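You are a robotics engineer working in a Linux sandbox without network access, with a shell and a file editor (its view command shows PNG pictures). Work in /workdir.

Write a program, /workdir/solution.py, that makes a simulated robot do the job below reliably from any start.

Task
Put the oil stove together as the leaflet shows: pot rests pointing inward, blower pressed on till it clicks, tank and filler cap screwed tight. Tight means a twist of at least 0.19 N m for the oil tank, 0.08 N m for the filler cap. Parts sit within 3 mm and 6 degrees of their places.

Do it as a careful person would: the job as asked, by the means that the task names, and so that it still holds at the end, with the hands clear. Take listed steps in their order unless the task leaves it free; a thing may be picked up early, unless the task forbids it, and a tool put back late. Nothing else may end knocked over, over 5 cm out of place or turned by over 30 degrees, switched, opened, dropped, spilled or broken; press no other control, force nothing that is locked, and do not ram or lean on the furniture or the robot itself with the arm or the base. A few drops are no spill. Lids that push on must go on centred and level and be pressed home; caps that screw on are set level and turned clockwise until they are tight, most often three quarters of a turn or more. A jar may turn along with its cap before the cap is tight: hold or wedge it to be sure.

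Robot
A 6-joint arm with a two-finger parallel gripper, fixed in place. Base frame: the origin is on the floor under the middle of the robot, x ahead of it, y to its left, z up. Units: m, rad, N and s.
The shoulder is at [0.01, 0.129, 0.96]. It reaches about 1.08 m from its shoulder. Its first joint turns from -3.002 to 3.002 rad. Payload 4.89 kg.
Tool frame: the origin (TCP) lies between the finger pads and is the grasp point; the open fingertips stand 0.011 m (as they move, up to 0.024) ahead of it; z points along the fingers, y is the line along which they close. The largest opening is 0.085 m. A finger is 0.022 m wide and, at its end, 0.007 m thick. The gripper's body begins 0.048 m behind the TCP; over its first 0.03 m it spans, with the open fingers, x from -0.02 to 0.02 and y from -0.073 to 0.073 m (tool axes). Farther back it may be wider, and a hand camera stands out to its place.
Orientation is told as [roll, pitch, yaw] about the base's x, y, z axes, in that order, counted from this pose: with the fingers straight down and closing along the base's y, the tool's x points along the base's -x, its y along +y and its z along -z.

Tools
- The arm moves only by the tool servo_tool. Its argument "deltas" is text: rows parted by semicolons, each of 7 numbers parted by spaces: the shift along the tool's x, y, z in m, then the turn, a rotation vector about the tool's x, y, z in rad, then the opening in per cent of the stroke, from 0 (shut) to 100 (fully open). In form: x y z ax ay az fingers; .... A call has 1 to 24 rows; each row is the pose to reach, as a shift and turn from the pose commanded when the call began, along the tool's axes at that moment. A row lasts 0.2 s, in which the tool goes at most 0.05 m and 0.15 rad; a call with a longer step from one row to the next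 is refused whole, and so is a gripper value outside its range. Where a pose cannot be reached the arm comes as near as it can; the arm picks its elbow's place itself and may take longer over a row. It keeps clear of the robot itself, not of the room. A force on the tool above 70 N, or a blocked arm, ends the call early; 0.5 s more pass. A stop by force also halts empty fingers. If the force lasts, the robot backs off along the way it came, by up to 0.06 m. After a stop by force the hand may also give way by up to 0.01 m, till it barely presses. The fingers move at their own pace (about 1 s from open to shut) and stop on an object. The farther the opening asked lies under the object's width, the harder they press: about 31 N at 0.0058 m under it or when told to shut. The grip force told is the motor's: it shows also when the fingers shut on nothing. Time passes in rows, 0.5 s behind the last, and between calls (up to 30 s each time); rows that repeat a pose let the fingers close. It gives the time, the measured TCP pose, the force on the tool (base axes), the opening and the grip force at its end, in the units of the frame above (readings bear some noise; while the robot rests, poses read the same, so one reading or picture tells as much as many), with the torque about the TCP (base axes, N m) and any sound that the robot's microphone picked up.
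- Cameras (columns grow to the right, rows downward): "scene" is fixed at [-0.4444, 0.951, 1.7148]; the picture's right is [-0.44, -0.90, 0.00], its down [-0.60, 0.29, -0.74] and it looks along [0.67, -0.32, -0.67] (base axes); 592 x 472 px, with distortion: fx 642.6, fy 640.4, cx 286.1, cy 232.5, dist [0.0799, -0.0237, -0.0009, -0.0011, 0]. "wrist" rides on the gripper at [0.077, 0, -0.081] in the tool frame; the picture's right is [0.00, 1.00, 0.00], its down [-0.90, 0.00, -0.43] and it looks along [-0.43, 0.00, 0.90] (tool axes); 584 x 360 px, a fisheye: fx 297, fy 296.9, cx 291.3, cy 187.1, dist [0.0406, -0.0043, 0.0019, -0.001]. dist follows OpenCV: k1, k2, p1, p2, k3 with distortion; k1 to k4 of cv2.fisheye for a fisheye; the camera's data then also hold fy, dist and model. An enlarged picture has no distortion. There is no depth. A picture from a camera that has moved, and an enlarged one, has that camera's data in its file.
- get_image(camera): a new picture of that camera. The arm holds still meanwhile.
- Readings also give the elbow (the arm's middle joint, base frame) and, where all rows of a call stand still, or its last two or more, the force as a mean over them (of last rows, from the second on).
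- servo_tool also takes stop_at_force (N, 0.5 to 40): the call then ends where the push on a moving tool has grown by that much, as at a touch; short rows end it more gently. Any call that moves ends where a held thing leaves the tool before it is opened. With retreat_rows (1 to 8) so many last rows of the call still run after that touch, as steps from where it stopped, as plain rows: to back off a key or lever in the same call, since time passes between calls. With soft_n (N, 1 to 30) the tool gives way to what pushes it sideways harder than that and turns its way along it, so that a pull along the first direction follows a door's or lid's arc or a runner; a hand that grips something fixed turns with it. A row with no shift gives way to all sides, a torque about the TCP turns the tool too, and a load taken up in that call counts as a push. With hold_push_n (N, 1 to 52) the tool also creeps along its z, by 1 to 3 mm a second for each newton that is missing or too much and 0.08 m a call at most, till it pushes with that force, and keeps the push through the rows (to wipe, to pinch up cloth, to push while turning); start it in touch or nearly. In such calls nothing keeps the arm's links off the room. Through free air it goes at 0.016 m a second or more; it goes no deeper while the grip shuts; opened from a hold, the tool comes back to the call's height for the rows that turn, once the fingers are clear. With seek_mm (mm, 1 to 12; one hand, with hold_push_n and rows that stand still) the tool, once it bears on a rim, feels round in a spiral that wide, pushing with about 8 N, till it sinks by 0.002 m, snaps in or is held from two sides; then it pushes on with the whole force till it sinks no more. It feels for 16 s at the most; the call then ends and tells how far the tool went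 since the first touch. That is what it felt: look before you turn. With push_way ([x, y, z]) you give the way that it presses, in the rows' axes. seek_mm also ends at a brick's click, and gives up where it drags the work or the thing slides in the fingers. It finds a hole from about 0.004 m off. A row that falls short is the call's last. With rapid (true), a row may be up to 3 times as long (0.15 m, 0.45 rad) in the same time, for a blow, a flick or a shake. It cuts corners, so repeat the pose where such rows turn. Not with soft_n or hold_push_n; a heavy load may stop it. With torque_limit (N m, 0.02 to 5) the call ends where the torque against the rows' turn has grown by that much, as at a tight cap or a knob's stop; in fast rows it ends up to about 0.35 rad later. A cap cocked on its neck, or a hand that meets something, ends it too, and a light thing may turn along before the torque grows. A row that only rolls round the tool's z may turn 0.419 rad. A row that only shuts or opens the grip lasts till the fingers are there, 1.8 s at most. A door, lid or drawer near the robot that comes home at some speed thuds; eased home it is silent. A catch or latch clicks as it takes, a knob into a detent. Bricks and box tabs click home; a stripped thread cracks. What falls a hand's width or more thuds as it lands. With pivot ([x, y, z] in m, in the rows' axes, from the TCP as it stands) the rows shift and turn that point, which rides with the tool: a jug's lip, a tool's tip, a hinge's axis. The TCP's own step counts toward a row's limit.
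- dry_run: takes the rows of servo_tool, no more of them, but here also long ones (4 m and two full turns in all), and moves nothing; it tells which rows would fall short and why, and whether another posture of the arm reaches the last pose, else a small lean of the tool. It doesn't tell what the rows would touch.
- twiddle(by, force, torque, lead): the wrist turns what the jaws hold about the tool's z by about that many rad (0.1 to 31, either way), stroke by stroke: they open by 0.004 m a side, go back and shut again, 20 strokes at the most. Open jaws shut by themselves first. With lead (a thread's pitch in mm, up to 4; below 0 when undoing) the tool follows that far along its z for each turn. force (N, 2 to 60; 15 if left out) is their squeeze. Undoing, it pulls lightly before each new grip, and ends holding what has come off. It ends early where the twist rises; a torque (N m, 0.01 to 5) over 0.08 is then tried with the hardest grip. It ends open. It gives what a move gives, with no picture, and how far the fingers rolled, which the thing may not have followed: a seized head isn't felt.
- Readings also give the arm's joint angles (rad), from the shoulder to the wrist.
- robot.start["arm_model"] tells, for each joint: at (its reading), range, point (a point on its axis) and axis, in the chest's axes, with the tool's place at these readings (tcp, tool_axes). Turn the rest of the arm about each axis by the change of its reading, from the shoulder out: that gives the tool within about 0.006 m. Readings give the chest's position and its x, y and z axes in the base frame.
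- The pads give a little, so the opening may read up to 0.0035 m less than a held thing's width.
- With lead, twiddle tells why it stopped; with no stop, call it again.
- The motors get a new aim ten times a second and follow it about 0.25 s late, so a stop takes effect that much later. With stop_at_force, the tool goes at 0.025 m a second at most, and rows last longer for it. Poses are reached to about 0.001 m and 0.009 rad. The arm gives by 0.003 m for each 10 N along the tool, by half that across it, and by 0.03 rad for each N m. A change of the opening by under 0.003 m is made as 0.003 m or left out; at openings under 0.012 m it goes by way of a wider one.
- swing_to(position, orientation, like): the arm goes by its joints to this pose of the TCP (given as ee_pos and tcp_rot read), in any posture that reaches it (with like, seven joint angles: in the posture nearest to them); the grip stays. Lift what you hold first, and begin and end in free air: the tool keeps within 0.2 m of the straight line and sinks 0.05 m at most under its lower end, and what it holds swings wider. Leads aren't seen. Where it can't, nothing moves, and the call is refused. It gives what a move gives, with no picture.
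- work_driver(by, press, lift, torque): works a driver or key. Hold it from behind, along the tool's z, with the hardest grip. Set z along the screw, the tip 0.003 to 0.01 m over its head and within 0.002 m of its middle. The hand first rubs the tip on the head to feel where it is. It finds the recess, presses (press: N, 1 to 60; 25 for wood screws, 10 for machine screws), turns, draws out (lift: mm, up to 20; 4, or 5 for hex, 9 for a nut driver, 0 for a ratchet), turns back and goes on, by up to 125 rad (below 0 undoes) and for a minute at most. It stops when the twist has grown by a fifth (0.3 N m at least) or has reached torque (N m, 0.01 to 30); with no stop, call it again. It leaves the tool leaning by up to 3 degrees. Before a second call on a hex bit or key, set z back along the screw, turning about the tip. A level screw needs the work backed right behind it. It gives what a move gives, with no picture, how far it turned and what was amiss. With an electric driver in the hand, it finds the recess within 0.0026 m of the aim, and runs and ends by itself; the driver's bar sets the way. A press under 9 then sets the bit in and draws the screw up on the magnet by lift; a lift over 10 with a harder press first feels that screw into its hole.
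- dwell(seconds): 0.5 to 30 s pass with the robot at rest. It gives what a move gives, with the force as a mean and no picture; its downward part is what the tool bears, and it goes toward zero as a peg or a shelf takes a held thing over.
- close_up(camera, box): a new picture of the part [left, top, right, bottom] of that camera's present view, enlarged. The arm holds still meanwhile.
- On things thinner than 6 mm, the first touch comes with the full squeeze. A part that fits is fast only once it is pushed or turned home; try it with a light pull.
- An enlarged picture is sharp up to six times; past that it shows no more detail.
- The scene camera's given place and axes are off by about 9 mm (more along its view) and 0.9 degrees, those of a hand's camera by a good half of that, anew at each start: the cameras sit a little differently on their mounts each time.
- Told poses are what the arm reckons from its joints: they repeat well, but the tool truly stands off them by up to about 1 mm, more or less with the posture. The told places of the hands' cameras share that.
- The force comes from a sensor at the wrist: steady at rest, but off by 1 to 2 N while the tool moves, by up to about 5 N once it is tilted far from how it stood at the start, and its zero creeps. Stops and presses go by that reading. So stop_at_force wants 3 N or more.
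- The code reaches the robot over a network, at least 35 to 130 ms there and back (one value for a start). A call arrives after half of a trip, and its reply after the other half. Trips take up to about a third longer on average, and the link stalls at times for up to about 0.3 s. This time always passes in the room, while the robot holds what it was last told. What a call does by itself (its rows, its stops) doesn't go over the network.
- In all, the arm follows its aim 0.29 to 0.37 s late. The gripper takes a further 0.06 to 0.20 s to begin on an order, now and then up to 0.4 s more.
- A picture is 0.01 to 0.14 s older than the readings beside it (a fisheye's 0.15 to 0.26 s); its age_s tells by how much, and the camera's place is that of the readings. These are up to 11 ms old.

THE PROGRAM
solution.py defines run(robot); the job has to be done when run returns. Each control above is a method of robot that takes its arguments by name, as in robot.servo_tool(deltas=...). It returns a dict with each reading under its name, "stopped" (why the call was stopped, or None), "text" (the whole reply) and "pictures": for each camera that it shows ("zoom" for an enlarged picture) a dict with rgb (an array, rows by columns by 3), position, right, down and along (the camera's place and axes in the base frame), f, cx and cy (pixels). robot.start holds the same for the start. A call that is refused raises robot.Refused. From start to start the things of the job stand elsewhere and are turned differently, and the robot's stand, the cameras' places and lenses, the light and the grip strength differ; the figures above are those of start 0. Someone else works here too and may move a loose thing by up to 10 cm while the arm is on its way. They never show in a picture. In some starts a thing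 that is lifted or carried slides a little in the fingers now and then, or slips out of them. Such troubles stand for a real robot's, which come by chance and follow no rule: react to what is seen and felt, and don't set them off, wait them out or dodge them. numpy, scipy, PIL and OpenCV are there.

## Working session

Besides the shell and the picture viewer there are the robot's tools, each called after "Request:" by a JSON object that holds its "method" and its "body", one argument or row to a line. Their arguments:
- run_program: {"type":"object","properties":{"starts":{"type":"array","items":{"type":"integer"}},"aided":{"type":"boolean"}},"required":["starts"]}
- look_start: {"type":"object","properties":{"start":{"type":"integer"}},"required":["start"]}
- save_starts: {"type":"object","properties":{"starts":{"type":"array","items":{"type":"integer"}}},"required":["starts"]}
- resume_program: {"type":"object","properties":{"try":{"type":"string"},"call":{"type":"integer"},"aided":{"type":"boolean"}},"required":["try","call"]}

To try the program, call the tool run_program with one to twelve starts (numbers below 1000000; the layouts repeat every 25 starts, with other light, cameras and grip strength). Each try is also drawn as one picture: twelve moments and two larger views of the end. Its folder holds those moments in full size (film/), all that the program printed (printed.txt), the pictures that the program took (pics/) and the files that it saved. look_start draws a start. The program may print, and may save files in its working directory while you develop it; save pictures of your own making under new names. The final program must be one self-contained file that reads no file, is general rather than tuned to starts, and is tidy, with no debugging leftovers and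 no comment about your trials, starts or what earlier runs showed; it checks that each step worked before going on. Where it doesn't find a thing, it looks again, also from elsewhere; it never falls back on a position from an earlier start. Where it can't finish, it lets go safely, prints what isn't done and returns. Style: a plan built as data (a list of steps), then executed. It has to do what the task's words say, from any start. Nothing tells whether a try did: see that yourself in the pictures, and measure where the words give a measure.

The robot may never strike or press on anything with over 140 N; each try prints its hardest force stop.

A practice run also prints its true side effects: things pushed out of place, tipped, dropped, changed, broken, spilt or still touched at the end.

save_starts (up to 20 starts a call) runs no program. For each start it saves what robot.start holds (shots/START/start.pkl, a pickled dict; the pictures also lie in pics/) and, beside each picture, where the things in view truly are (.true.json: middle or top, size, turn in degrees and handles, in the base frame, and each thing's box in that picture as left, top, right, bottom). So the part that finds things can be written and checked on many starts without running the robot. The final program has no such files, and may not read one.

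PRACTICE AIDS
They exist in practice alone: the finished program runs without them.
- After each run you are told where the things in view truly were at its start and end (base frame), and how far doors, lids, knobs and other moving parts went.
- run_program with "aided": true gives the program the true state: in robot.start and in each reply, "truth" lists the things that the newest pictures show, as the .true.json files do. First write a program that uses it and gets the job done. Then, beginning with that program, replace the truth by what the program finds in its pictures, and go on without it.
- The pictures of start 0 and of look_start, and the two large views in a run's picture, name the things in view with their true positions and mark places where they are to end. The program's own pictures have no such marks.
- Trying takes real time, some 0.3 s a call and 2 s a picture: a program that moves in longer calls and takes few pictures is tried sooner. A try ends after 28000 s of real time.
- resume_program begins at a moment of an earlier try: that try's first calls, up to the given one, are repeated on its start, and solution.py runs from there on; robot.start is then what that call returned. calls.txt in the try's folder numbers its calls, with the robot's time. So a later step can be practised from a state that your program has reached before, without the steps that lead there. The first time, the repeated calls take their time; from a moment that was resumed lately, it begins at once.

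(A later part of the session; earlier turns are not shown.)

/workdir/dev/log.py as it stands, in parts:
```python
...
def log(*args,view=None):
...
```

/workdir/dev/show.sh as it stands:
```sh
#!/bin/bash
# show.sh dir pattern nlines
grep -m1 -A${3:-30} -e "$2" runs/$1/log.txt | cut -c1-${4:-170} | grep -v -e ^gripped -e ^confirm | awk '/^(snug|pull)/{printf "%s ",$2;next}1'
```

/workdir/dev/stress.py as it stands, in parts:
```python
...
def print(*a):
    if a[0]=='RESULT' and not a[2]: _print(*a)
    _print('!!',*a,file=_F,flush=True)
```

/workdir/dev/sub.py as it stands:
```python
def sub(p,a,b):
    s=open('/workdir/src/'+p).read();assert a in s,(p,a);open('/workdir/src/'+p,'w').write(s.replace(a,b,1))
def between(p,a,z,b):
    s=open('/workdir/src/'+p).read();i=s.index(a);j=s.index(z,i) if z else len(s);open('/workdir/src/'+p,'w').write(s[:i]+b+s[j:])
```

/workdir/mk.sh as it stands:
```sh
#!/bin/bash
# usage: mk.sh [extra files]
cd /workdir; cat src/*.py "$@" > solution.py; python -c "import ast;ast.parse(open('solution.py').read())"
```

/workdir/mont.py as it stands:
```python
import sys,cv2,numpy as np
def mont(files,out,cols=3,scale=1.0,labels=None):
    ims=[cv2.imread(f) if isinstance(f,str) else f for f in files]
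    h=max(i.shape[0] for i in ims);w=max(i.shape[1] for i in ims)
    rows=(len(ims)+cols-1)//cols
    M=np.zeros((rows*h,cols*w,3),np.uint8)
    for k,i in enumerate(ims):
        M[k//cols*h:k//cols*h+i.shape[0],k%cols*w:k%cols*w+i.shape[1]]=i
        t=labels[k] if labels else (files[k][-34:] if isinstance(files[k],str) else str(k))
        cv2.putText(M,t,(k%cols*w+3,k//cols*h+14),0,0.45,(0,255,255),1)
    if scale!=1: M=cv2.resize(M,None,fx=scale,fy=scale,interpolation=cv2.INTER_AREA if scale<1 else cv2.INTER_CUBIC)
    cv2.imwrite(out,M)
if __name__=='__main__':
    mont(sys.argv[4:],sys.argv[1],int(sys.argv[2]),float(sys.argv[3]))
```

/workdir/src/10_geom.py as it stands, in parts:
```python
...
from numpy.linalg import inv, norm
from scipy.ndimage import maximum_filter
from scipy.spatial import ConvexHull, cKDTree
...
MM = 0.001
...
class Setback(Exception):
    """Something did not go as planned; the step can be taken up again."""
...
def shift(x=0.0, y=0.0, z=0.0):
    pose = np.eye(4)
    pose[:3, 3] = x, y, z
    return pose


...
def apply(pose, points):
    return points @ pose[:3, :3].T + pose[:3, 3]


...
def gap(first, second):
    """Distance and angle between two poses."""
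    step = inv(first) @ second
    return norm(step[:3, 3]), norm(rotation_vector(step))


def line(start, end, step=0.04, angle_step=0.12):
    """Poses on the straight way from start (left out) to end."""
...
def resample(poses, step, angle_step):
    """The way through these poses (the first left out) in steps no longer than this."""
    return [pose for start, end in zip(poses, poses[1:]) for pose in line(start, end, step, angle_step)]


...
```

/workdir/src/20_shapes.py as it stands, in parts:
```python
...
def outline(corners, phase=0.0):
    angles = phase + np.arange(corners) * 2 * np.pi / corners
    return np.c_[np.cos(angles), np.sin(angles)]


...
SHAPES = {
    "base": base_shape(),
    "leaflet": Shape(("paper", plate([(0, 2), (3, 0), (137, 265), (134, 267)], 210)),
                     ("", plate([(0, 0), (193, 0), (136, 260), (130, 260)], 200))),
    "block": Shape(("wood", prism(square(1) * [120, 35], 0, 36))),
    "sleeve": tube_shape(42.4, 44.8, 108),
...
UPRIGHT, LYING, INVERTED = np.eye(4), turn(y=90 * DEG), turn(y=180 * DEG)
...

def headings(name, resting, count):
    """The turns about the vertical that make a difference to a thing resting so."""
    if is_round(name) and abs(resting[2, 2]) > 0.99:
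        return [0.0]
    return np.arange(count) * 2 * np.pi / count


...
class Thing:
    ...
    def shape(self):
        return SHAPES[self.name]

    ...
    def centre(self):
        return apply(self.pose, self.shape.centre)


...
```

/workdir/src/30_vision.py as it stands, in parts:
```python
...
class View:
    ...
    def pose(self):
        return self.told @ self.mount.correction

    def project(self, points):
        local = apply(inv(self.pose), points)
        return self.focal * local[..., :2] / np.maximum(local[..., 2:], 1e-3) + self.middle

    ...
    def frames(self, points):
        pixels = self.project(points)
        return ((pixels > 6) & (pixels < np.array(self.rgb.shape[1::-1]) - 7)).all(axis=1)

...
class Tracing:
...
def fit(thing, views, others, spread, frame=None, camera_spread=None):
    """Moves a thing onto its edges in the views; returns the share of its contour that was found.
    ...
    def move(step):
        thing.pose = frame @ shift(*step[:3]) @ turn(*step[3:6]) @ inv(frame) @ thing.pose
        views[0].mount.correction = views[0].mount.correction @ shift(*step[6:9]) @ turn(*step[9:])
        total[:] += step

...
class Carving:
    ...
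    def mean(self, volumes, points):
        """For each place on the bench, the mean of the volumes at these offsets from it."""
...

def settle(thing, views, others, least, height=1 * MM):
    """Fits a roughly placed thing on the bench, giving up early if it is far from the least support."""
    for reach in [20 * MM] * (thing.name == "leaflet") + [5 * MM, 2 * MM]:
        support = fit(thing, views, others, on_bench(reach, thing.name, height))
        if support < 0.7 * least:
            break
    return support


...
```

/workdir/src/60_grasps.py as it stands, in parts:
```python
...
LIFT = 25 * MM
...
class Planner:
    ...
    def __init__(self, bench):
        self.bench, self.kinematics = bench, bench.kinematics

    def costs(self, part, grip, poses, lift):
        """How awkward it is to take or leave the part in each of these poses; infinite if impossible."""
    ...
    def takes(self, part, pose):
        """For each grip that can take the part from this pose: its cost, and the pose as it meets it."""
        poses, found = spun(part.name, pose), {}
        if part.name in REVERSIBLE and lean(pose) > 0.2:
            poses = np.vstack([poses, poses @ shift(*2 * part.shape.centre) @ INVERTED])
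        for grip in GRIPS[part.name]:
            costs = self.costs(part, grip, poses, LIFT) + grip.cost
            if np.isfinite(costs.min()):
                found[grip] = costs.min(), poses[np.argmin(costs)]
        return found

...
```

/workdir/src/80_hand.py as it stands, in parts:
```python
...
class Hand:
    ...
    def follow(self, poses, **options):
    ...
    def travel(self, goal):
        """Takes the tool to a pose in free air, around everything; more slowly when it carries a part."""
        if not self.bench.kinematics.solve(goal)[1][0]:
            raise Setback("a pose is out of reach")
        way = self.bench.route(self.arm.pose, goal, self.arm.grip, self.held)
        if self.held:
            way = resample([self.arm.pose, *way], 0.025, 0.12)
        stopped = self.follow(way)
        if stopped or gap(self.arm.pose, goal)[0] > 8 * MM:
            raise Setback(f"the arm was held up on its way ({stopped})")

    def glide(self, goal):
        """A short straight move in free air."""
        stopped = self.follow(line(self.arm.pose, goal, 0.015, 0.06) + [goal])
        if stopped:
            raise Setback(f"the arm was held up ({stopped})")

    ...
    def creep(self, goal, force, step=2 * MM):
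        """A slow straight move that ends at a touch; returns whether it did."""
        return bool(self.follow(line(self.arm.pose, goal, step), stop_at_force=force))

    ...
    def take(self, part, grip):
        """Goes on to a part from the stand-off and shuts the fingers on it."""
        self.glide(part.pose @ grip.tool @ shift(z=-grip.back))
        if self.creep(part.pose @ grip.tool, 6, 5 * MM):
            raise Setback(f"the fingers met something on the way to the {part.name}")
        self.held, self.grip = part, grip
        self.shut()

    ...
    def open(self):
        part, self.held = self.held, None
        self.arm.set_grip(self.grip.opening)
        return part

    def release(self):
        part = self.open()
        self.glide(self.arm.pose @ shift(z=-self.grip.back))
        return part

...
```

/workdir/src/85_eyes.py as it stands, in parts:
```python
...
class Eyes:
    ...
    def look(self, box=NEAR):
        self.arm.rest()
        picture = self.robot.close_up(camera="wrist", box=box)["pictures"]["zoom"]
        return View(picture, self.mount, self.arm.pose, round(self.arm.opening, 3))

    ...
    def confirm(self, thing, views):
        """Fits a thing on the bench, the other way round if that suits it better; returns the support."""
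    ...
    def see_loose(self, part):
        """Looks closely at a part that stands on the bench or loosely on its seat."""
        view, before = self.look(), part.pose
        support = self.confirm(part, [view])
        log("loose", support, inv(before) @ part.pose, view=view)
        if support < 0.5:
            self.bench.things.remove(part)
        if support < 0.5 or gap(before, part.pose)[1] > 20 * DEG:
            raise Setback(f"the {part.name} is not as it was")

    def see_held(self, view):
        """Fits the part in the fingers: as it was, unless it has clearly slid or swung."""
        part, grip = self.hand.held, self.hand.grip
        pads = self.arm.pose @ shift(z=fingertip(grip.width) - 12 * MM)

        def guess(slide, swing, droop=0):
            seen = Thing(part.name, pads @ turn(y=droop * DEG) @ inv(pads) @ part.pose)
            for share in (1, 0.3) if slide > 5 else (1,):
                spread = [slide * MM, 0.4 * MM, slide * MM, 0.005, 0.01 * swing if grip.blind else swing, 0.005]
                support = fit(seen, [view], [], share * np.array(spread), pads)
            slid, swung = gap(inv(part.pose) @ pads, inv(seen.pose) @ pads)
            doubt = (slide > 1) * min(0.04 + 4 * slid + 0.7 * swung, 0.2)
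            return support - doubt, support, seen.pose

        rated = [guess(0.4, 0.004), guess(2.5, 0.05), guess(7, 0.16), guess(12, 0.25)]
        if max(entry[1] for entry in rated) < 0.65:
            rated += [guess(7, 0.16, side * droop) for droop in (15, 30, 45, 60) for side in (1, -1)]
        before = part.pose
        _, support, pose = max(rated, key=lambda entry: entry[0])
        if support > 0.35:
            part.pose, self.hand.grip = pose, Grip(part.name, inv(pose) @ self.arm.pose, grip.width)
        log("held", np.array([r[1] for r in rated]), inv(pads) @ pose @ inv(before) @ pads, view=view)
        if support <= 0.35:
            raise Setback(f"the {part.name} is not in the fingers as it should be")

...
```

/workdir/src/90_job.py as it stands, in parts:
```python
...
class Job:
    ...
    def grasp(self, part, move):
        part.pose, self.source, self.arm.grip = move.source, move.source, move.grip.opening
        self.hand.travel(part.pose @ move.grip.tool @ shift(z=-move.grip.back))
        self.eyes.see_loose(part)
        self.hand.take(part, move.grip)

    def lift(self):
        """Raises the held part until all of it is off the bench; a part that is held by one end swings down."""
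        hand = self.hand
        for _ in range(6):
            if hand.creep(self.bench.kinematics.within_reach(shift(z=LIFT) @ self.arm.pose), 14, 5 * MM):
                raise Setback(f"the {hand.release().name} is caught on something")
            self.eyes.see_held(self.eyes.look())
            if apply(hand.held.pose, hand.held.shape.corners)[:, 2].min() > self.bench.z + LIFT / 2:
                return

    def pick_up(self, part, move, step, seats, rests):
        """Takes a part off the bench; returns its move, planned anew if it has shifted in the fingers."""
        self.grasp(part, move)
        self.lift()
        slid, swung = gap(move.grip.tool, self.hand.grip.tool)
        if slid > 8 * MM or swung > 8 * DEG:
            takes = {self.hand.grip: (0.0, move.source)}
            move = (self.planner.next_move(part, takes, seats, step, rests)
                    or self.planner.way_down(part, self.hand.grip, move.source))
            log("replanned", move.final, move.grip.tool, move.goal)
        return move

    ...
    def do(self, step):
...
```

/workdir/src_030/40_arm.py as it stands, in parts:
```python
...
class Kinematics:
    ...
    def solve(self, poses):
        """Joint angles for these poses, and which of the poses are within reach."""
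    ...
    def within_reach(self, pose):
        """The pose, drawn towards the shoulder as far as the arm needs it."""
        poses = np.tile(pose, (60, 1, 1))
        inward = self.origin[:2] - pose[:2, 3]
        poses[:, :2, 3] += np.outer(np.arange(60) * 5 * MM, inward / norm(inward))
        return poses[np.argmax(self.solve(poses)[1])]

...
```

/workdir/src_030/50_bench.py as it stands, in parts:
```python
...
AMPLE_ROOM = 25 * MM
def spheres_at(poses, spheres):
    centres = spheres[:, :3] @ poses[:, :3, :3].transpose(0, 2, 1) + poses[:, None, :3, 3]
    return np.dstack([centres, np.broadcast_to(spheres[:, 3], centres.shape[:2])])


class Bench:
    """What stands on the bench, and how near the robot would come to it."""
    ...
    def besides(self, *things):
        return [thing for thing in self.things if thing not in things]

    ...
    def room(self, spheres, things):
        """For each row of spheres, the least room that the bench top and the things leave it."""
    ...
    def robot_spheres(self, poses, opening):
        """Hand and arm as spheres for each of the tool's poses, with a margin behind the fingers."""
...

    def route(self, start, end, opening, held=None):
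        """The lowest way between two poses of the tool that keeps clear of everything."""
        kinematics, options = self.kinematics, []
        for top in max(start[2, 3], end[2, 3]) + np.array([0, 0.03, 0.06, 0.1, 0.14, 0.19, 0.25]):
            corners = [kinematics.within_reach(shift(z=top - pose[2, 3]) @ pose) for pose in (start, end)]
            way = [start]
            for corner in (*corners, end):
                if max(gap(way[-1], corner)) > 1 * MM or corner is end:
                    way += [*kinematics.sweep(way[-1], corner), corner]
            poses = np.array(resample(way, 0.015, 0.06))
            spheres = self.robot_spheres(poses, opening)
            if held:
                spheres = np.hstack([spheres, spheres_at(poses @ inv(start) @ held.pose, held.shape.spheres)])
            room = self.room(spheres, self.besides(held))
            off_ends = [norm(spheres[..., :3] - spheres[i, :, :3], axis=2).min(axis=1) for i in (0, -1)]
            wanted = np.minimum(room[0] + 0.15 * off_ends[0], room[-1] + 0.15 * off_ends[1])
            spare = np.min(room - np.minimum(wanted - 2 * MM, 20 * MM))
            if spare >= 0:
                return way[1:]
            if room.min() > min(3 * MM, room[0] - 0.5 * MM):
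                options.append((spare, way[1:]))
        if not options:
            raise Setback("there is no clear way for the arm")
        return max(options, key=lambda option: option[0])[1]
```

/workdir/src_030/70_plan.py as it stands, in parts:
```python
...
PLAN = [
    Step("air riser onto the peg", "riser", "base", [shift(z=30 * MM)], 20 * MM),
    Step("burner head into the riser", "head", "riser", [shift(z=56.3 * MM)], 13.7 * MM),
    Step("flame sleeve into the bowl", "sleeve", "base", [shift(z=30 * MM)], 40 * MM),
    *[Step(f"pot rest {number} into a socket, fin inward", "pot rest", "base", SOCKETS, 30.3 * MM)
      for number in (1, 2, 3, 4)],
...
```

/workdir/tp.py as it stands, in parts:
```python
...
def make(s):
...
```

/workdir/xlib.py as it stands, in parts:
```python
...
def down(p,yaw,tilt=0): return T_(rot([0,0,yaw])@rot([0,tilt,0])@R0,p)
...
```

```bash
cd /workdir && dev/show.sh 034_start20 'DROP blower' 40 170 | grep -v riser; python mont.py v/a.png 4 0.62 runs/034_start20/o0{80,81,82,83,87,88,89}.jpg runs/030_start54/o003.jpg
```

```text
DROP blower 23 37 <357.4 478.2 783.8 mm -23.9 15.7 17.4 deg>
   truth [('battery blower', [0.387, 0.47, 0.767], -47.0, 90)]
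!! blower pressed onto the spigot: the blower was dropped on purpose
found blower False <355.4 442.1 766.2 mm -33.3 85.5 33.3 deg>
move False <355.4 442.1 766.2 mm -97.8 -71.9 -120.6 deg> <12.7 0.0 42.2 mm -0.0 -100.0 -0.0 deg> <325.0 522.2 767.1 mm 49.1 -80.0 49.1 deg>
loose 0.8339 <1.3 0.3 0.1 mm 0.3 0.1 -0.0 deg> #81
held [0.339 0.397 0.423 0.425 0.364 0.423 0.126 0.136 0.259 0.189 0.331 0.209] <-0.1 0.3 0.2 mm 0.1 -0.0 0.4 deg> #82
!! blower pressed onto the spigot: the blower is not in the fingers as it should be
held [0.342 0.389 0.4 0.399 0.35 0.399 0.116 0.191 0.274 0.198 0.32 0.119] <-0.0 0.0 0.2 mm 0.1 -0.1 0.3 deg> #83
put down 0.02111 [-0.2 -1.1 -1.5]
move False <355.4 442.1 766.2 mm -97.8 -71.9 -120.6 deg> <12.7 0.0 42.2 mm -0.0 -100.0 -0.0 deg> <325.0 522.2 767.1 mm 49.1 -80.0 49.1 deg>
loose 0.7618 <-3.5 7.9 3.0 mm 9.2 5.3 -0.0 deg> #87
held [0.45 0.517 0.492 0.487 0.449 0.502 0.338 0.141 0.359 0.261 0.313 0.397] <0.9 -0.3 -0.4 mm 0.1 -1.2 0.3 deg> #88
held [0.811 0.767 0.767 0.766] <-0.6 0.1 0.3 mm -0.0 0.2 -0.1 deg> #89
put down -0.0003123 [-1.6 -2.2 0.7]
loose 0.7983 <-0.9 -0.2 0.2 mm -0.4 -0.1 -0.0 deg> #90
move True <325.1 521.9 766.2 mm 91.9 40.7 -78.2 deg> <-9.1 0.0 59.6 mm 0.0 130.0 0.0 deg> <331.1 365.1 771.0 mm -0.0 0.0 0.4 deg>
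loose 0.8089 <-0.5 -0.0 0.4 mm 0.0 0.0 -0.0 deg> #91
held [0.99 0.989 0.989 0.989] <0.2 0.1 -0.2 mm 0.2 0.1 -0.2 deg> #92
held [0.941 0.94 0.941 0.941] <0.6 -0.3 0.0 mm 0.0 0.1 -0.1 deg> #93
carrier [0.786 0.772 0.78] 165 <-0.3 -0.2 -0.2 mm 0.0 -0.0 -0.0 deg> #94
inserted <-0.1 0.5 1.2 mm -0.0 0.1 0.0 deg> [1.5 -3.3 3.6]
```

View /workdir/v/a.png

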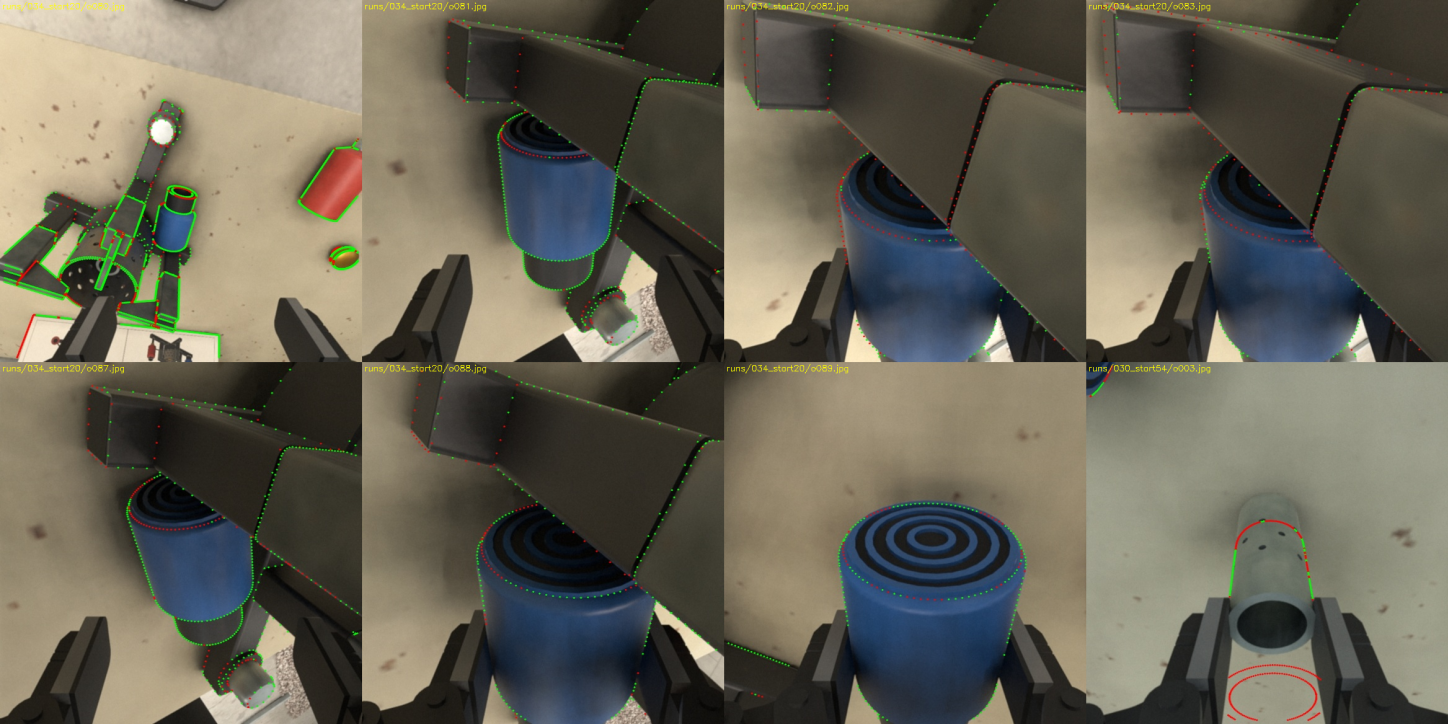

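```bash
cd /workdir && rm -rf src_034 && cp -r src src_034 && cat > /tmp/p1.py <<'E'
from sub import *
# blockers and threshold in see_held
sub('85_eyes.py','def see_held(self, view):','def see_held(self, view, least=0.35):')
sub('85_eyes.py','support = fit(seen, [view], [], share * np.array(spread), pads)','support = fit(seen, [view], self.bench.besides(part), share * np.array(spread), pads)')
sub('85_eyes.py','if support > 0.35:\n            part.pose, self.hand.grip','if support > least:\n            part.pose, self.hand.grip')
sub('85_eyes.py','if support <= 0.35:','if support <= least:')
between('90_job.py','    def lift(self):','    def pick_up','''    def lift(self):
        """Raises the held part until all of it is seen to be off the bench; one that is held by its end swings down."""
        hand = self.hand
        for _ in range(5):
            if hand.creep(self.bench.kinematics.within_reach(shift(z=LIFT) @ self.arm.pose), 14, 5 * MM):
                raise Setback(f"the {hand.release().name} is caught on something")
            with contextlib.suppress(Setback):
                self.eyes.see_held(self.eyes.look(), 0.6)
                if apply(hand.held.pose, hand.held.shape.corners)[:, 2].min() > self.bench.z + LIFT / 2:
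                    return
        self.eyes.see_held(self.eyes.look())

''')
# guarded glides
sub('80_hand.py','stopped = self.follow(line(self.arm.pose, goal, 0.015, 0.06) + [goal])','stopped = self.follow(line(self.arm.pose, goal, 0.005, 0.06) + [goal], stop_at_force=20)')
# cap mouth
sub('85_eyes.py','''        support = self.confirm(part, [view])
        log("loose"''','''        support = self.confirm(part, [view])
        if part.name == "cap" and is_reversed(part, view):
            part.pose = end_for_end(part.name, part.pose)
        log("loose"''')
sub('30_vision.py','def settle(thing','''def is_reversed(cap, view):
    """Whether the end of the cap that faces the camera is the other one than thought; its mouth is dark inside."""
    sight = apply(inv(cap.pose), view.pose[:3, 3]) - cap.shape.centre
    top_shows = sight[2] > 0

    def brightness(radius):
        ring = np.c_[outline(24) * radius, np.full(24, 2 * cap.shape.centre[2] * top_shows)]
        columns, rows = np.int32(view.project(apply(cap.pose, ring))).T
        return np.median(view.light[rows, columns].sum(axis=1))

    if abs(sight[2]) < 0.3 * norm(sight) or not view.frames(apply(cap.pose, cap.shape.corners)).all():
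        return False
    return (brightness(10 * MM) < 0.65 * brightness(14.5 * MM)) == top_shows


def settle(thing''')
sub('20_shapes.py','def headings(name','''def end_for_end(name, poses):
    return poses @ shift(*2 * SHAPES[name].centre) @ INVERTED


def headings(name''')
sub('60_grasps.py','poses @ shift(*2 * part.shape.centre) @ INVERTED','end_for_end(part.name, poses)')
# takes that went wrong
sub('60_grasps.py','''        self.bench, self.kinematics = bench, bench.kinematics
''','''        self.bench, self.kinematics = bench, bench.kinematics
        self.mishaps = []  # poses of the tool in which the fingers could not take a part
''')
sub('60_grasps.py','''            costs = self.costs(part, grip, poses, LIFT) + grip.cost
''','''            tools, costs = poses @ grip.tool, self.costs(part, grip, poses, LIFT) + grip.cost
            for tool in self.mishaps:
                costs += 2 * (norm((tools - tool)[:, :3, 3], axis=1) < 0.04) * (tools[:, :3, 1] @ tool[:3, 1]) ** 2
''')
sub('90_job.py','''        self.hand.take(part, move.grip)
''','''        try:
            self.hand.take(part, move.grip)
        except Setback:
            self.planner.mishaps.append(part.pose @ move.grip.tool)
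            raise
''')
E
PYTHONPATH=dev python /tmp/p1.py
```

```text
(no output)
```

```bash
cd /workdir && cat > /tmp/p2.py <<'E'
from sub import *
sub('60_grasps.py','''                costs += 2 * (norm((tools - tool)[:, :3, 3], axis=1) < 0.04) * (tools[:, :3, 1] @ tool[:3, 1]) ** 2
''','''                moved, leant = norm((tools - tool)[:, :3, 3], axis=1), norm((tools - tool)[:, :3, 2], axis=1)
                costs += 2 * np.exp(-moved / 0.04 - leant) * (tools[:, :3, 1] @ tool[:3, 1]) ** 2
''')
sub('50_bench.py','''            spheres = self.robot_spheres(poses, opening)
            if held:
                spheres = np.hstack([spheres, spheres_at(poses @ inv(start) @ held.pose, held.shape.spheres)])
''','''            spheres = self.moving_spheres(poses, start, opening, held)
''')
sub('50_bench.py','''    def route(self''','''    def moving_spheres(self, poses, start, opening, held):
        """The same, with the part that the tool holds at the start."""
        spheres = self.robot_spheres(poses, opening)
        if not held:
            return spheres
        return np.hstack([spheres, spheres_at(poses @ inv(start) @ held.pose, held.shape.spheres)])

    def route(self''')
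s=open('/workdir/src/50_bench.py').read()
s+='''
    def lowered(self, start, way, opening, held):
        """A way let down wherever there is room to spare, so that a part has no height to fall from."""
        poses = np.array([start, *resample([start, *way], 0.02, 0.1)])
        low, sinking = poses.copy(), np.arange(1, len(poses) - 1)
        while len(sinking):
            trial = shift(z=-8 * MM) @ low[sinking]
            spheres = self.moving_spheres(trial, start, opening, held) + [0, 0, 0, 12 * MM]
            free = (self.room(spheres, self.besides(held)) >= AMPLE_ROOM) & self.kinematics.solve(trial)[1]
            sinking = sinking[free]
            low[sinking] = trial[free]
        smooth = uniform_filter(maximum_filter(low[:, 2, 3], 3), 3)
        low[1:-1, 2, 3] = np.minimum(smooth, poses[:, 2, 3])[1:-1]
        return [pose for before, pose in zip(low, low[1:-1]) if max(gap(before, pose)) > 2 * MM] + way[-1:]
'''
open('/workdir/src/50_bench.py','w').write(s)
sub('10_geom.py','import maximum_filter','import maximum_filter, uniform_filter')
sub('80_hand.py','''            way = resample([self.arm.pose, *way], 0.025, 0.12)
''','''            way = self.bench.lowered(self.arm.pose, way, self.arm.grip, self.held)
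            way = resample([self.arm.pose, *way], 0.025, 0.12)
''')
E
PYTHONPATH=dev python /tmp/p2.py && cat > t22.py <<'E'
import sys
exec(open('tp.py').read().split("if __name__")[0])
_l=Bench.lowered
def L(self,start,way,opening,held):
    t0=time.time();out=_l(self,start,way,opening,held);dt=time.time()-t0
    def st(w):
        P=np.array(resample([start,*w],0.025,0.12));pp=P@inv(start)@held.pose
        h=np.array([apply(p,held.shape.corners)[:,2].min()-self.z for p in pp])
        Pf=np.array(resample([start,*w],0.004,0.02));r=self.room(self.moving_spheres(Pf,start,opening,held),self.besides(held))
        return h,r
    a,ra=st(way);b,rb=st(out);n=len(rb)
    print('  %-8s rows %d>%d mean h %.0f>%.0f  minroom %.0f>%.0f %.1fs'%(held.name,len(a),len(b),a.mean()*1e3,b.mean()*1e3,ra.min()*1e3,rb.min()*1e3,dt),' '.join('%d'%(x*100) for x in b[::2]))
    return out
Bench.lowered=L
for s in map(int,sys.argv[1:]):
    j=make(s);ok=[j.do(st) for st in PLAN];print(s,all(ok),j.txt)
E
python t22.py 3 17
```

```text
  riser    rows 25>22 mean h 100>93  minroom 6>6 0.1s 4 6 8 10 11 11 11 11 10 8 5
  head     rows 30>26 mean h 101>79  minroom 5>5 0.0s 3 4 5 4 4 5 8 9 10 10 10 10 10
  sleeve   rows 35>36 mean h 129>77  minroom 5>5 0.2s 4 4 4 4 4 4 4 4 3 5 7 10 13 14 14 13 10 7
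  pot rest rows 39>36 mean h 147>97  minroom 6>6 0.2s 4 4 4 4 4 4 5 7 10 12 13 14 16 16 15 15 12 9
  pot rest rows 41>35 mean h 138>127  minroom 6>6 0.1s 4 5 8 12 14 14 14 13 13 14 15 15 15 15 15 13 10 9
  pot rest rows 30>33 mean h 113>114  minroom 6>6 0.0s 4 7 9 12 12 12 12 12 12 12 12 12 12 12 12 10 9
  pot rest rows 20>17 mean h 89>68  minroom 5>5 0.1s 4 4 3 4 6 8 9 9 9
  blower   rows 41>42 mean h 96>61  minroom 5>5 0.4s 4 4 4 4 4 4 4 4 4 4 4 5 6 7 7 8 9 10 11 8 5
  tank     rows 63>65 mean h 203>106  minroom 9>9 0.8s 4 4 4 4 4 4 4 4 4 4 4 5 6 6 5 4 5 9 12 16 19 19 19 19 19 19 20 20 18 15 14 12 10
  cap      rows 40>58 mean h 180>142  minroom 6>6 0.2s 4 7 9 10 10 10 10 9 9 8 7 7 10 12 14 15 15 17 18 19 20 20 20 20 20 19 19 19 19
3 True ['ri0>0|', 'he0>0|', 'sl0>0|', 'po10>10|', 'po0>0|', 'po0>0|', 'po0>0|', 'bl50>40|', 'ta60>30(270)|', 'ca0>0(315)|']
  riser    rows 39>41 mean h 117>105  minroom 6>6 0.1s 4 5 8 11 12 13 13 13 13 10 8 8 9 11 13 12 12 11 10 7 5
  head     rows 34>29 mean h 105>97  minroom 5>5 0.1s 3 5 7 9 11 11 11 10 8 9 11 11 11 10 10
  sleeve   rows 31>25 mean h 128>104  minroom 5>5 0.1s 4 4 7 8 10 12 12 14 14 14 12 9 7
  pot rest rows 43>44 mean h 152>101  minroom 6>6 0.2s 4 5 6 7 7 7 5 4 4 4 6 9 12 13 17 17 17 16 16 15 12 9
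  pot rest rows 21>21 mean h 93>61  minroom 6>6 0.1s 4 4 4 4 3 3 4 8 9 9 9
  pot rest rows 27>33 mean h 91>83  minroom 5>5 0.0s 4 4 6 7 7 7 8 8 9 9 9 9 9 9 9 9 9
  pot rest rows 40>55 mean h 168>165  minroom -0>-0 0.1s 4 7 10 13 14 15 16 17 18 19 20 20 20 20 19 19 18 18 18 18 18 18 17 17 16 14 10 9
  blower   rows 36>40 mean h 76>59  minroom 5>5 0.1s 4 5 5 6 6 7 7 6 6 5 4 3 3 4 4 6 6 7 8 5
  tank     rows 51>60 mean h 199>157  minroom 9>9 0.4s 4 4 4 5 8 9 10 12 14 15 16 16 17 18 19 20 20 20 20 20 20 20 20 21 21 20 20 17 14 10
  cap      rows 42>53 mean h 176>132  minroom 5>5 0.1s 4 4 4 4 4 4 4 4 7 10 11 12 13 14 16 18 19 19 19 19 19 19 19 19 19 19 19
17 True ['ri10>10|', 'he0>0|', 'sl0>0|', 'po0>0|', 'po0>0|', 'po0>0|', 'po60>30|', 'bl50>40|', 'ta60>30(300)|', 'ca0>0(300)|']
```

```bash
cd /workdir && ./mk.sh dev/log.py
```

```text
(no output)
```

Request:
{"method": "run_program", "body": {
  "starts": [78,79,80,81,82,83,84,85]
}}

```text
start 78: the program ran to its end; ended at 856 s after 399 calls; force stops 0; side effects: none; picture: runs/035_start78/film.png
truly, at the start (base frame, m): stove base middle [0.599, 0.469, 0.791], turned -44.0 degrees; air riser middle [0.398, 0.591, 0.775], turned 0.0 degrees; brass burner head middle [0.324, 0.717, 0.753], turned 23.0 degrees; flame sleeve middle [0.42, 0.855, 0.794], turned 147.0 degrees; pot rest middle [0.738, 0.256, 0.795], turned 133.0 degrees; pot rest middle [0.852, 0.134, 0.795], turned 158.0 degrees; pot rest middle [0.637, 0.206, 0.795], turned -52.0 degrees; pot rest middle [0.956, 0.276, 0.795], turned -138.0 degrees; battery blower middle [0.332, 0.499, 0.767], turned 124.0 degrees; oil tank middle [0.225, 0.677, 0.768], turned -141.0 degrees; filler cap middle [0.864, 0.4, 0.747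], turned -146.0 degrees
truly, at the end (base frame, m): stove base middle [0.598, 0.469, 0.791], turned -45.0 degrees; air riser middle [0.598, 0.469, 0.807], turned -15.0 degrees; brass burner head middle [0.599, 0.469, 0.842], turned 0.0 degrees; flame sleeve middle [0.598, 0.469, 0.826], turned 66.0 degrees; pot rest middle [0.642, 0.513, 0.852], turned 45.0 degrees; pot rest middle [0.554, 0.512, 0.852], turned 135.0 degrees; pot rest middle [0.643, 0.425, 0.852], turned -45.0 degrees; pot rest middle [0.555, 0.425, 0.852], turned -134.0 degrees; battery blower middle [0.481, 0.585, 0.813], turned -150.0 degrees; oil tank middle [0.716, 0.353, 0.882], turned -14.0 degrees; filler cap middle [0.716, 0.353, 0.926], turned -159.0 degrees
burner head into the riser: the head is not as it was
The stove is put together.

start 79: the program ran to its end; ended at 818 s after 382 calls; force stops 0; side effects: none; picture: runs/035_start79/film.png
truly, at the start (base frame, m): stove base middle [0.581, 0.467, 0.791], turned -44.0 degrees; air riser middle [0.378, 0.891, 0.775], turned -38.0 degrees; brass burner head middle [0.34, 0.652, 0.753], turned -131.0 degrees; flame sleeve middle [0.169, 0.707, 0.794], turned 67.0 degrees; pot rest middle [0.771, 0.339, 0.795], turned 53.0 degrees; pot rest middle [0.712, 0.61, 0.795], turned -53.0 degrees; pot rest middle [0.935, 0.39, 0.795], turned -112.0 degrees; pot rest middle [0.555, 0.248, 0.795], turned 56.0 degrees; battery blower middle [0.408, 0.758, 0.767], turned 128.0 degrees; oil tank middle [0.297, 0.508, 0.768], turned -58.0 degrees; filler cap middle [0.854, 0.191, 0.747], turned 35.0 degrees; pot rest block middle [0.783, 0.274, 0.758], turned 45.0 degrees
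truly, at the end (base frame, m): stove base middle [0.581, 0.467, 0.791], turned -44.0 degrees; air riser middle [0.581, 0.468, 0.807], turned -77.0 degrees; brass burner head middle [0.581, 0.467, 0.842], turned -156.0 degrees; flame sleeve middle [0.581, 0.467, 0.826], turned 31.0 degrees; pot rest middle [0.625, 0.424, 0.852], turned -44.0 degrees; pot rest middle [0.624, 0.512, 0.852], turned 46.0 degrees; pot rest middle [0.537, 0.423, 0.852], turned -134.0 degrees; pot rest middle [0.536, 0.51, 0.852], turned 136.0 degrees; battery blower middle [0.462, 0.582, 0.813], turned -134.0 degrees; oil tank middle [0.699, 0.352, 0.882], turned 0.0 degrees; filler cap middle [0.699, 0.352, 0.926], turned 35.0 degrees
oil tank screwed onto the valve: the tank is not as it was
The stove is put together.

start 80: the program ran to its end; ended at 748 s after 358 calls; force stops 0; side effects: none; picture: runs/035_start80/film.png
truly, at the start (base frame, m): stove base middle [0.615, -0.1, 0.791], turned -90.0 degrees; air riser middle [0.646, 0.15, 0.775], turned -110.0 degrees; brass burner head middle [0.854, 0.292, 0.753], turned -76.0 degrees; flame sleeve middle [0.834, 0.097, 0.794], turned 23.0 degrees; pot rest middle [0.841, -0.38, 0.795], turned 143.0 degrees; pot rest middle [0.529, -0.38, 0.795], turned 146.0 degrees; pot rest middle [0.787, -0.184, 0.795], turned 1.0 degrees; pot rest middle [0.8, -0.577, 0.795], turned -55.0 degrees; battery blower middle [0.799, -0.06, 0.767], turned -17.0 degrees; oil tank middle [0.628, 0.27, 0.768], turned -109.0 degrees; filler cap middle [0.68, -0.363, 0.747], turned -10.0 degrees
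truly, at the end (base frame, m): stove base middle [0.615, -0.1, 0.791], turned -90.0 degrees; air riser middle [0.615, -0.1, 0.807], turned -149.0 degrees; brass burner head middle [0.615, -0.1, 0.842], turned -110.0 degrees; flame sleeve middle [0.615, -0.1, 0.826], turned 12.0 degrees; pot rest middle [0.553, -0.1, 0.852], turned -180.0 degrees; pot rest middle [0.615, -0.038, 0.852], turned 91.0 degrees; pot rest middle [0.615, -0.162, 0.852], turned -89.0 degrees; pot rest middle [0.677, -0.1, 0.852], turned 0.0 degrees; battery blower middle [0.614, 0.065, 0.813], turned 151.0 degrees; oil tank middle [0.616, -0.265, 0.882], turned -88.0 degrees; filler cap middle [0.616, -0.265, 0.926], turned -56.0 degrees
The stove is put together.

start 81: the program ran to its end; ended at 784 s after 352 calls; force stops 0; side effects: none; picture: runs/035_start81/film.png
truly, at the start (base frame, m): stove base middle [0.557, 0.491, 0.791], turned -47.0 degrees; air riser middle [0.507, 0.3, 0.775], turned 130.0 degrees; brass burner head middle [0.337, 0.898, 0.753], turned -123.0 degrees; flame sleeve middle [0.424, 0.8, 0.794], turned 3.0 degrees; pot rest middle [0.67, 0.143, 0.795], turned 16.0 degrees; pot rest middle [0.797, 0.367, 0.795], turned 103.0 degrees; pot rest middle [0.664, 0.628, 0.795], turned -49.0 degrees; pot rest middle [0.924, 0.217, 0.795], turned 7.0 degrees; battery blower middle [0.559, 0.746, 0.767], turned -72.0 degrees; oil tank middle [0.246, 0.671, 0.768], turned 121.0 degrees; filler cap middle [0.333, 0.484, 0.747], turned -152.0 degrees
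truly, at the end (base frame, m): stove base middle [0.556, 0.491, 0.791], turned -47.0 degrees; air riser middle [0.556, 0.491, 0.807], turned 136.0 degrees; brass burner head middle [0.556, 0.491, 0.842], turned -155.0 degrees; flame sleeve middle [0.557, 0.491, 0.826], turned -12.0 degrees; pot rest middle [0.514, 0.537, 0.852], turned 133.0 degrees; pot rest middle [0.599, 0.446, 0.852], turned -47.0 degrees; pot rest middle [0.511, 0.449, 0.852], turned -137.0 degrees; pot rest middle [0.602, 0.533, 0.852], turned 43.0 degrees; battery blower middle [0.444, 0.612, 0.813], turned -122.0 degrees; oil tank middle [0.669, 0.37, 0.882], turned -3.0 degrees; filler cap middle [0.669, 0.37, 0.926], turned 168.0 degrees
The stove is put together.

start 82: the program ran to its end; ended at 604 s after 304 calls; force stops 0; side effects: none; picture: runs/035_start82/film.png
truly, at the start (base frame, m): stove base middle [0.391, -0.681, 0.791], turned 179.0 degrees; air riser middle [0.831, -0.496, 0.775], turned 126.0 degrees; brass burner head middle [0.74, -0.494, 0.753], turned -178.0 degrees; flame sleeve middle [0.671, -0.732, 0.794], turned -13.0 degrees; pot rest middle [0.121, -0.821, 0.795], turned 145.0 degrees; pot rest middle [0.212, -0.845, 0.795], turned 148.0 degrees; pot rest middle [0.02, -0.818, 0.795], turned -20.0 degrees; pot rest middle [0.057, -0.508, 0.795], turned 3.0 degrees; battery blower middle [0.473, -0.49, 0.767], turned -121.0 degrees; oil tank middle [0.71, -0.622, 0.768], turned 10.0 degrees; filler cap middle [0.201, -0.489, 0.747], turned -82.0 degrees
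truly, at the end (base frame, m): stove base middle [0.391, -0.681, 0.791], turned 179.0 degrees; flame sleeve middle [0.392, -0.681, 0.826], turned -41.0 degrees; pot rest middle [0.39, -0.743, 0.852], turned -91.0 degrees; pot rest middle [0.393, -0.618, 0.852], turned 88.0 degrees; pot rest middle [-0.098, -0.72, 0.774], turned 78.0 degrees; pot rest middle [0.329, -0.679, 0.852], turned 178.0 degrees; battery blower middle [0.473, -0.49, 0.767], turned -121.0 degrees; oil tank middle [0.71, -0.622, 0.768], turned 10.0 degrees; pot rest block middle [0.061, -0.638, 0.758], turned -75.0 degrees
pot rest 3 into a socket, fin inward: the pot rest slipped out of the fingers
pot rest 4 into a socket, fin inward: the pot rest slipped out of the fingers
pot rest 4 into a socket, fin inward: the pot rest slipped out of the fingers
pot rest 4 into a socket, fin inward: the arm was held up on its way (out of reach)
pot rest 4 into a socket, fin inward: the arm was held up on its way (out of reach)
pot rest 4 into a socket, fin inward: the arm was held up on its way (out of reach)
pot rest 4 into a socket, fin inward: the arm was held up on its way (out of reach)
pot rest 4 into a socket, fin inward: the arm was held up on its way (out of reach)
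pot rest 4 into a socket, fin inward: the arm was held up on its way (out of reach)
Not done: pot rest 4 into a socket, fin inward; blower pressed onto the spigot; oil tank screwed onto the valve; filler cap screwed onto the tank

start 83: the program ran to its end; ended at 1166 s after 700 calls; force stops 0; side effects: none; picture: runs/035_start83/film.png
truly, at the start (base frame, m): stove base middle [0.542, 0.604, 0.791], turned -122.0 degrees; air riser middle [0.17, 0.876, 0.775], turned -62.0 degrees; brass burner head middle [0.238, 0.657, 0.753], turned 123.0 degrees; flame sleeve middle [0.435, 0.818, 0.794], turned -57.0 degrees; pot rest middle [0.655, 0.251, 0.795], turned 14.0 degrees; pot rest middle [0.739, 0.46, 0.795], turned -138.0 degrees; pot rest middle [0.618, 0.374, 0.795], turned -53.0 degrees; pot rest middle [0.866, 0.231, 0.795], turned 11.0 degrees; battery blower middle [0.284, 0.75, 0.767], turned -20.0 degrees; oil tank middle [0.358, 0.958, 0.768], turned -167.0 degrees; filler cap middle [0.853, 0.504, 0.747], turned 61.0 degrees
truly, at the end (base frame, m): stove base middle [0.542, 0.604, 0.791], turned -122.0 degrees; air riser middle [0.542, 0.604, 0.807], turned -101.0 degrees; brass burner head middle [0.542, 0.604, 0.842], turned 109.0 degrees; flame sleeve middle [0.542, 0.603, 0.826], turned -84.0 degrees; pot rest middle [0.489, 0.636, 0.852], turned 148.0 degrees; pot rest middle [0.509, 0.551, 0.852], turned -121.0 degrees; pot rest middle [0.595, 0.571, 0.852], turned -32.0 degrees; pot rest middle [0.574, 0.657, 0.852], turned 59.0 degrees; battery blower middle [0.628, 0.744, 0.813], turned -150.0 degrees; oil tank middle [0.455, 0.463, 0.882], turned 43.0 degrees; filler cap middle [0.455, 0.463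, 0.926], turned 59.0 degrees
oil tank screwed onto the valve: the tank slipped out of the fingers
oil tank screwed onto the valve: the tank slipped out of the fingers
The stove is put together.

start 84: the program ran to its end; ended at 810 s after 375 calls; force stops 0; side effects: none; picture: runs/035_start84/film.png
truly, at the start (base frame, m): stove base middle [0.595, 0.398, 0.791], turned -45.0 degrees; air riser middle [0.395, 0.61, 0.775], turned -5.0 degrees; brass burner head middle [0.503, 0.253, 0.753], turned 67.0 degrees; flame sleeve middle [0.498, 0.675, 0.794], turned -50.0 degrees; pot rest middle [0.77, -0.014, 0.795], turned 114.0 degrees; pot rest middle [0.895, 0.11, 0.795], turned 126.0 degrees; pot rest middle [0.603, 0.154, 0.795], turned -25.0 degrees; pot rest middle [0.775, 0.455, 0.795], turned -174.0 degrees; battery blower middle [0.338, 0.695, 0.767], turned 137.0 degrees; oil tank middle [0.17, 0.654, 0.768], turned -67.0 degrees; filler cap middle [0.735, 0.207, 0.747], turned 84.0 degrees
truly, at the end (base frame, m): stove base middle [0.595, 0.397, 0.791], turned -45.0 degrees; air riser middle [0.595, 0.398, 0.807], turned -33.0 degrees; brass burner head middle [0.596, 0.398, 0.842], turned 79.0 degrees; flame sleeve middle [0.595, 0.397, 0.826], turned -69.0 degrees; pot rest middle [0.639, 0.442, 0.852], turned 45.0 degrees; pot rest middle [0.551, 0.353, 0.852], turned -135.0 degrees; pot rest middle [0.639, 0.353, 0.852], turned -45.0 degrees; pot rest middle [0.551, 0.441, 0.852], turned 135.0 degrees; battery blower middle [0.479, 0.514, 0.813], turned -165.0 degrees; oil tank middle [0.711, 0.28, 0.882], turned -16.0 degrees; filler cap middle [0.711, 0.28, 0.926], turned 86.0 degrees
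The stove is put together.

start 85: the program ran to its end; ended at 777 s after 352 calls; force stops 0; side effects: none; picture: runs/035_start85/film.png
truly, at the start (base frame, m): stove base middle [0.709, -0.165, 0.791], turned -134.0 degrees; air riser middle [0.815, 0.071, 0.775], turned -118.0 degrees; brass burner head middle [0.926, -0.043, 0.753], turned -156.0 degrees; flame sleeve middle [0.996, 0.024, 0.794], turned 138.0 degrees; pot rest middle [0.527, -0.072, 0.795], turned -88.0 degrees; pot rest middle [0.419, -0.23, 0.795], turned 30.0 degrees; pot rest middle [0.672, -0.547, 0.795], turned -83.0 degrees; pot rest middle [0.285, -0.4, 0.795], turned -103.0 degrees; battery blower middle [0.927, 0.172, 0.767], turned 76.0 degrees; oil tank middle [0.671, 0.07, 0.768], turned -161.0 degrees; filler cap middle [0.536, -0.353, 0.747], turned 120.0 degrees
truly, at the end (base frame, m): stove base middle [0.708, -0.164, 0.791], turned -134.0 degrees; air riser middle [0.709, -0.165, 0.807], turned -136.0 degrees; brass burner head middle [0.709, -0.165, 0.842], turned 174.0 degrees; flame sleeve middle [0.709, -0.164, 0.826], turned 52.0 degrees; pot rest middle [0.663, -0.121, 0.852], turned 136.0 degrees; pot rest middle [0.665, -0.209, 0.852], turned -134.0 degrees; pot rest middle [0.753, -0.207, 0.852], turned -44.0 degrees; pot rest middle [0.752, -0.119, 0.852], turned 46.0 degrees; battery blower middle [0.823, -0.045, 0.813], turned 151.0 degrees; oil tank middle [0.594, -0.283, 0.882], turned -67.0 degrees; filler cap middle [0.594, -0.283, 0.926], turned 143.0 degrees
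The stove is put together.
```

```bash
cd /workdir; dev/show.sh 035_start82 '== pot rest 3' 70 200; grep -n 'out of reach' runs/035_start82/trace.txt | head -3 | cut -c1-520
```

```text
== pot rest 3 into a socket, fin inward : 329.5
move True <40.2 -824.5 739.1 mm 0.1 0.0 160.0 deg> <0.0 0.0 93.6 mm 180.0 -0.0 0.0 deg> <474.5 -682.7 795.7 mm 0.1 0.1 178.5 deg>
loose 0.8738 <-0.0 0.4 -0.6 mm -0.0 0.0 0.2 deg> #36
held [0.965 0.96 0.956 0.958] <0.5 -0.1 0.0 mm -0.5 0.0 0.0 deg> #37
lost <138.3 -816.1 780.9 mm 0.4 -0.2 164.2 deg> stopped in row 10: the held thing left the tool; the commanded pose is now the measured one 0.0152 
!! pot rest 3 into a socket, fin inward: the pot rest slipped out of the fingers
found pot rest False <89.2 -842.7 751.8 mm 40.8 -83.2 40.8 deg>
missing [] #38
move True <78.7 -505.8 739.3 mm -0.0 -0.1 -177.6 deg> <0.0 0.0 93.6 mm 0.0 180.0 0.0 deg> <307.8 -678.1 795.8 mm -0.1 0.0 -1.5 deg>
loose 0.8513 <-0.6 -0.0 0.1 mm 0.0 -0.0 1.0 deg> #39
held [0.914 0.901 0.905 0.907] <0.2 -0.0 -0.2 mm -0.1 0.1 -0.1 deg> #40
held [0.941 0.818 0.861 0.866] <0.4 -0.0 -0.1 mm 0.4 0.1 0.1 deg> #41
carrier [0.808 0.803 0.808] 217 <0.9 -0.1 -0.2 mm -0.0 0.0 0.0 deg> #42
inserted <-0.3 -0.1 0.8 mm -0.0 -0.0 -0.1 deg> [-0.2 1.3 7.7]
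carrier [0.856 0.85 0.844] 197 <0.1 0.0 0.5 mm -0.0 0.0 0.0 deg> #43
seated pot rest [0.884 0.865] <-0.1 -0.5 0.3 mm -0.2 -0.2 0.0 deg> #44
== pot rest 4 into a socket, fin inward : 426.1
move False <89.2 -842.7 751.8 mm 40.8 -83.2 40.8 deg> <17.6 0.0 62.0 mm -0.0 -90.0 -0.0 deg> <-109.1 -773.2 751.4 mm -78.3 -63.0 -78.3 deg>
loose 0.8289 <-0.7 0.1 0.3 mm 0.3 0.0 -0.0 deg> #45
held [0.877 0.912 0.899 0.899] <0.4 -0.1 -0.1 mm 0.3 -0.3 0.1 deg> #46
lost <74.8 -845.0 777.1 mm 22.2 -88.2 22.2 deg> stopped in row 8: the held thing left the tool; the commanded pose is now the measured one 0.0152 
!! pot rest 4 into a socket, fin inward: the pot rest slipped out of the fingers
found pot rest False <77.8 -839.0 751.6 mm 27.4 -87.0 27.4 deg>
missing [] #47
move False <77.8 -839.0 751.6 mm 27.4 -87.0 27.4 deg> <17.6 0.0 62.0 mm -0.0 -90.0 -0.0 deg> <-109.1 -773.2 751.4 mm -78.3 -63.0 -78.3 deg>
loose 0.8121 <-0.0 0.1 0.2 mm 0.2 -0.0 -0.0 deg> #48
lost <78.1 -838.5 775.5 mm 27.4 -86.7 27.2 deg> stopped in row 6: the held thing left the tool; the commanded pose is now the measured one 0.0144 
!! pot rest 4 into a socket, fin inward: the pot rest slipped out of the fingers
found pot rest False <77.6 -839.8 751.8 mm 27.3 -87.0 27.3 deg>
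missing [] #49
move False <77.6 -839.8 751.8 mm 27.3 -87.0 27.3 deg> <17.6 0.0 62.0 mm -0.0 -90.0 -0.0 deg> <-109.1 -773.2 751.4 mm -78.3 -63.0 -78.3 deg>
loose 0.8148 <-0.1 0.0 0.1 mm 0.2 -0.0 -0.0 deg> #50
held [0.891 0.893 0.896 0.896] <0.1 0.0 -0.3 mm 0.1 -0.4 0.2 deg> #51
held [0.919 0.919 0.921 0.918] <-0.3 -0.2 0.1 mm 0.1 -0.1 -0.0 deg> #52
put down 0.0008458 [-0.3 -0.7 -1.5]
loose 0.8695 <0.0 0.0 0.4 mm 0.3 -0.0 0.0 deg> #53
move False <-108.9 -772.9 751.5 mm -78.1 -63.2 -78.0 deg> <13.5 0.0 92.8 mm -0.0 -120.0 -0.0 deg> <-97.3 -719.5 739.0 mm 0.0 0.0 180.0 deg>
!! pot rest 4 into a socket, fin inward: the arm was held up on its way (out of reach)
!! pot rest 4 into a socket, fin inward: the arm was held up on its way (out of reach)
!! pot rest 4 into a socket, fin inward: the arm was held up on its way (out of reach)
!! pot rest 4 into a socket, fin inward: the arm was held up on its way (out of reach)
!! pot rest 4 into a socket, fin inward: the arm was held up on its way (out of reach)
!! pot rest 4 into a socket, fin inward: the arm was held up on its way (out of reach)
!! Not done: pot rest 4 into a socket, fin inward; blower pressed onto the spigot; oil tank screwed onto the valve; filler cap screwed onto the tank
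138:: 583.0 travel grasp 10  <-98.0 -706.4 869.1 mm 137.0 109.9 -6.8 deg> err [-17.2 -65.4 31.4] 23.9deg [0.2 -0.4 -0.6] [0.04 0.03 0.01] 0.0412 out of reach, approached as far as the arm can: row 4 (row 4: the arm would meet the robot's body; short by 0.01 m and 0.105 rad)
139:: 583.8 withdraw let_go 3  <-97.9 -706.3 869.1 mm 137.1 109.9 -6.7 deg> err [-0.333 -3.09 -29.8] 0.1deg [0 -0.5 0.1] [0.06 0 0.01] 0.0412 out of reach, approached as far as the arm can: row 1 (row 1: the arm would meet the robot's body; short by 0.01 m and 0.0 rad)
140:: 584.7 withdraw let_go 6  <-98.0 -706.3 870.0 mm 137.1 109.9 -6.7 deg> err [-0.1 1.11e-13 -79.1] 0.0deg [-0.2 -0.7 0] [0.1 0 0] 0.0412 out of reach, approached as far as the arm can: row 1 (row 1: the arm would meet the robot's body; short by 0.013 m and 0.0 rad)
```

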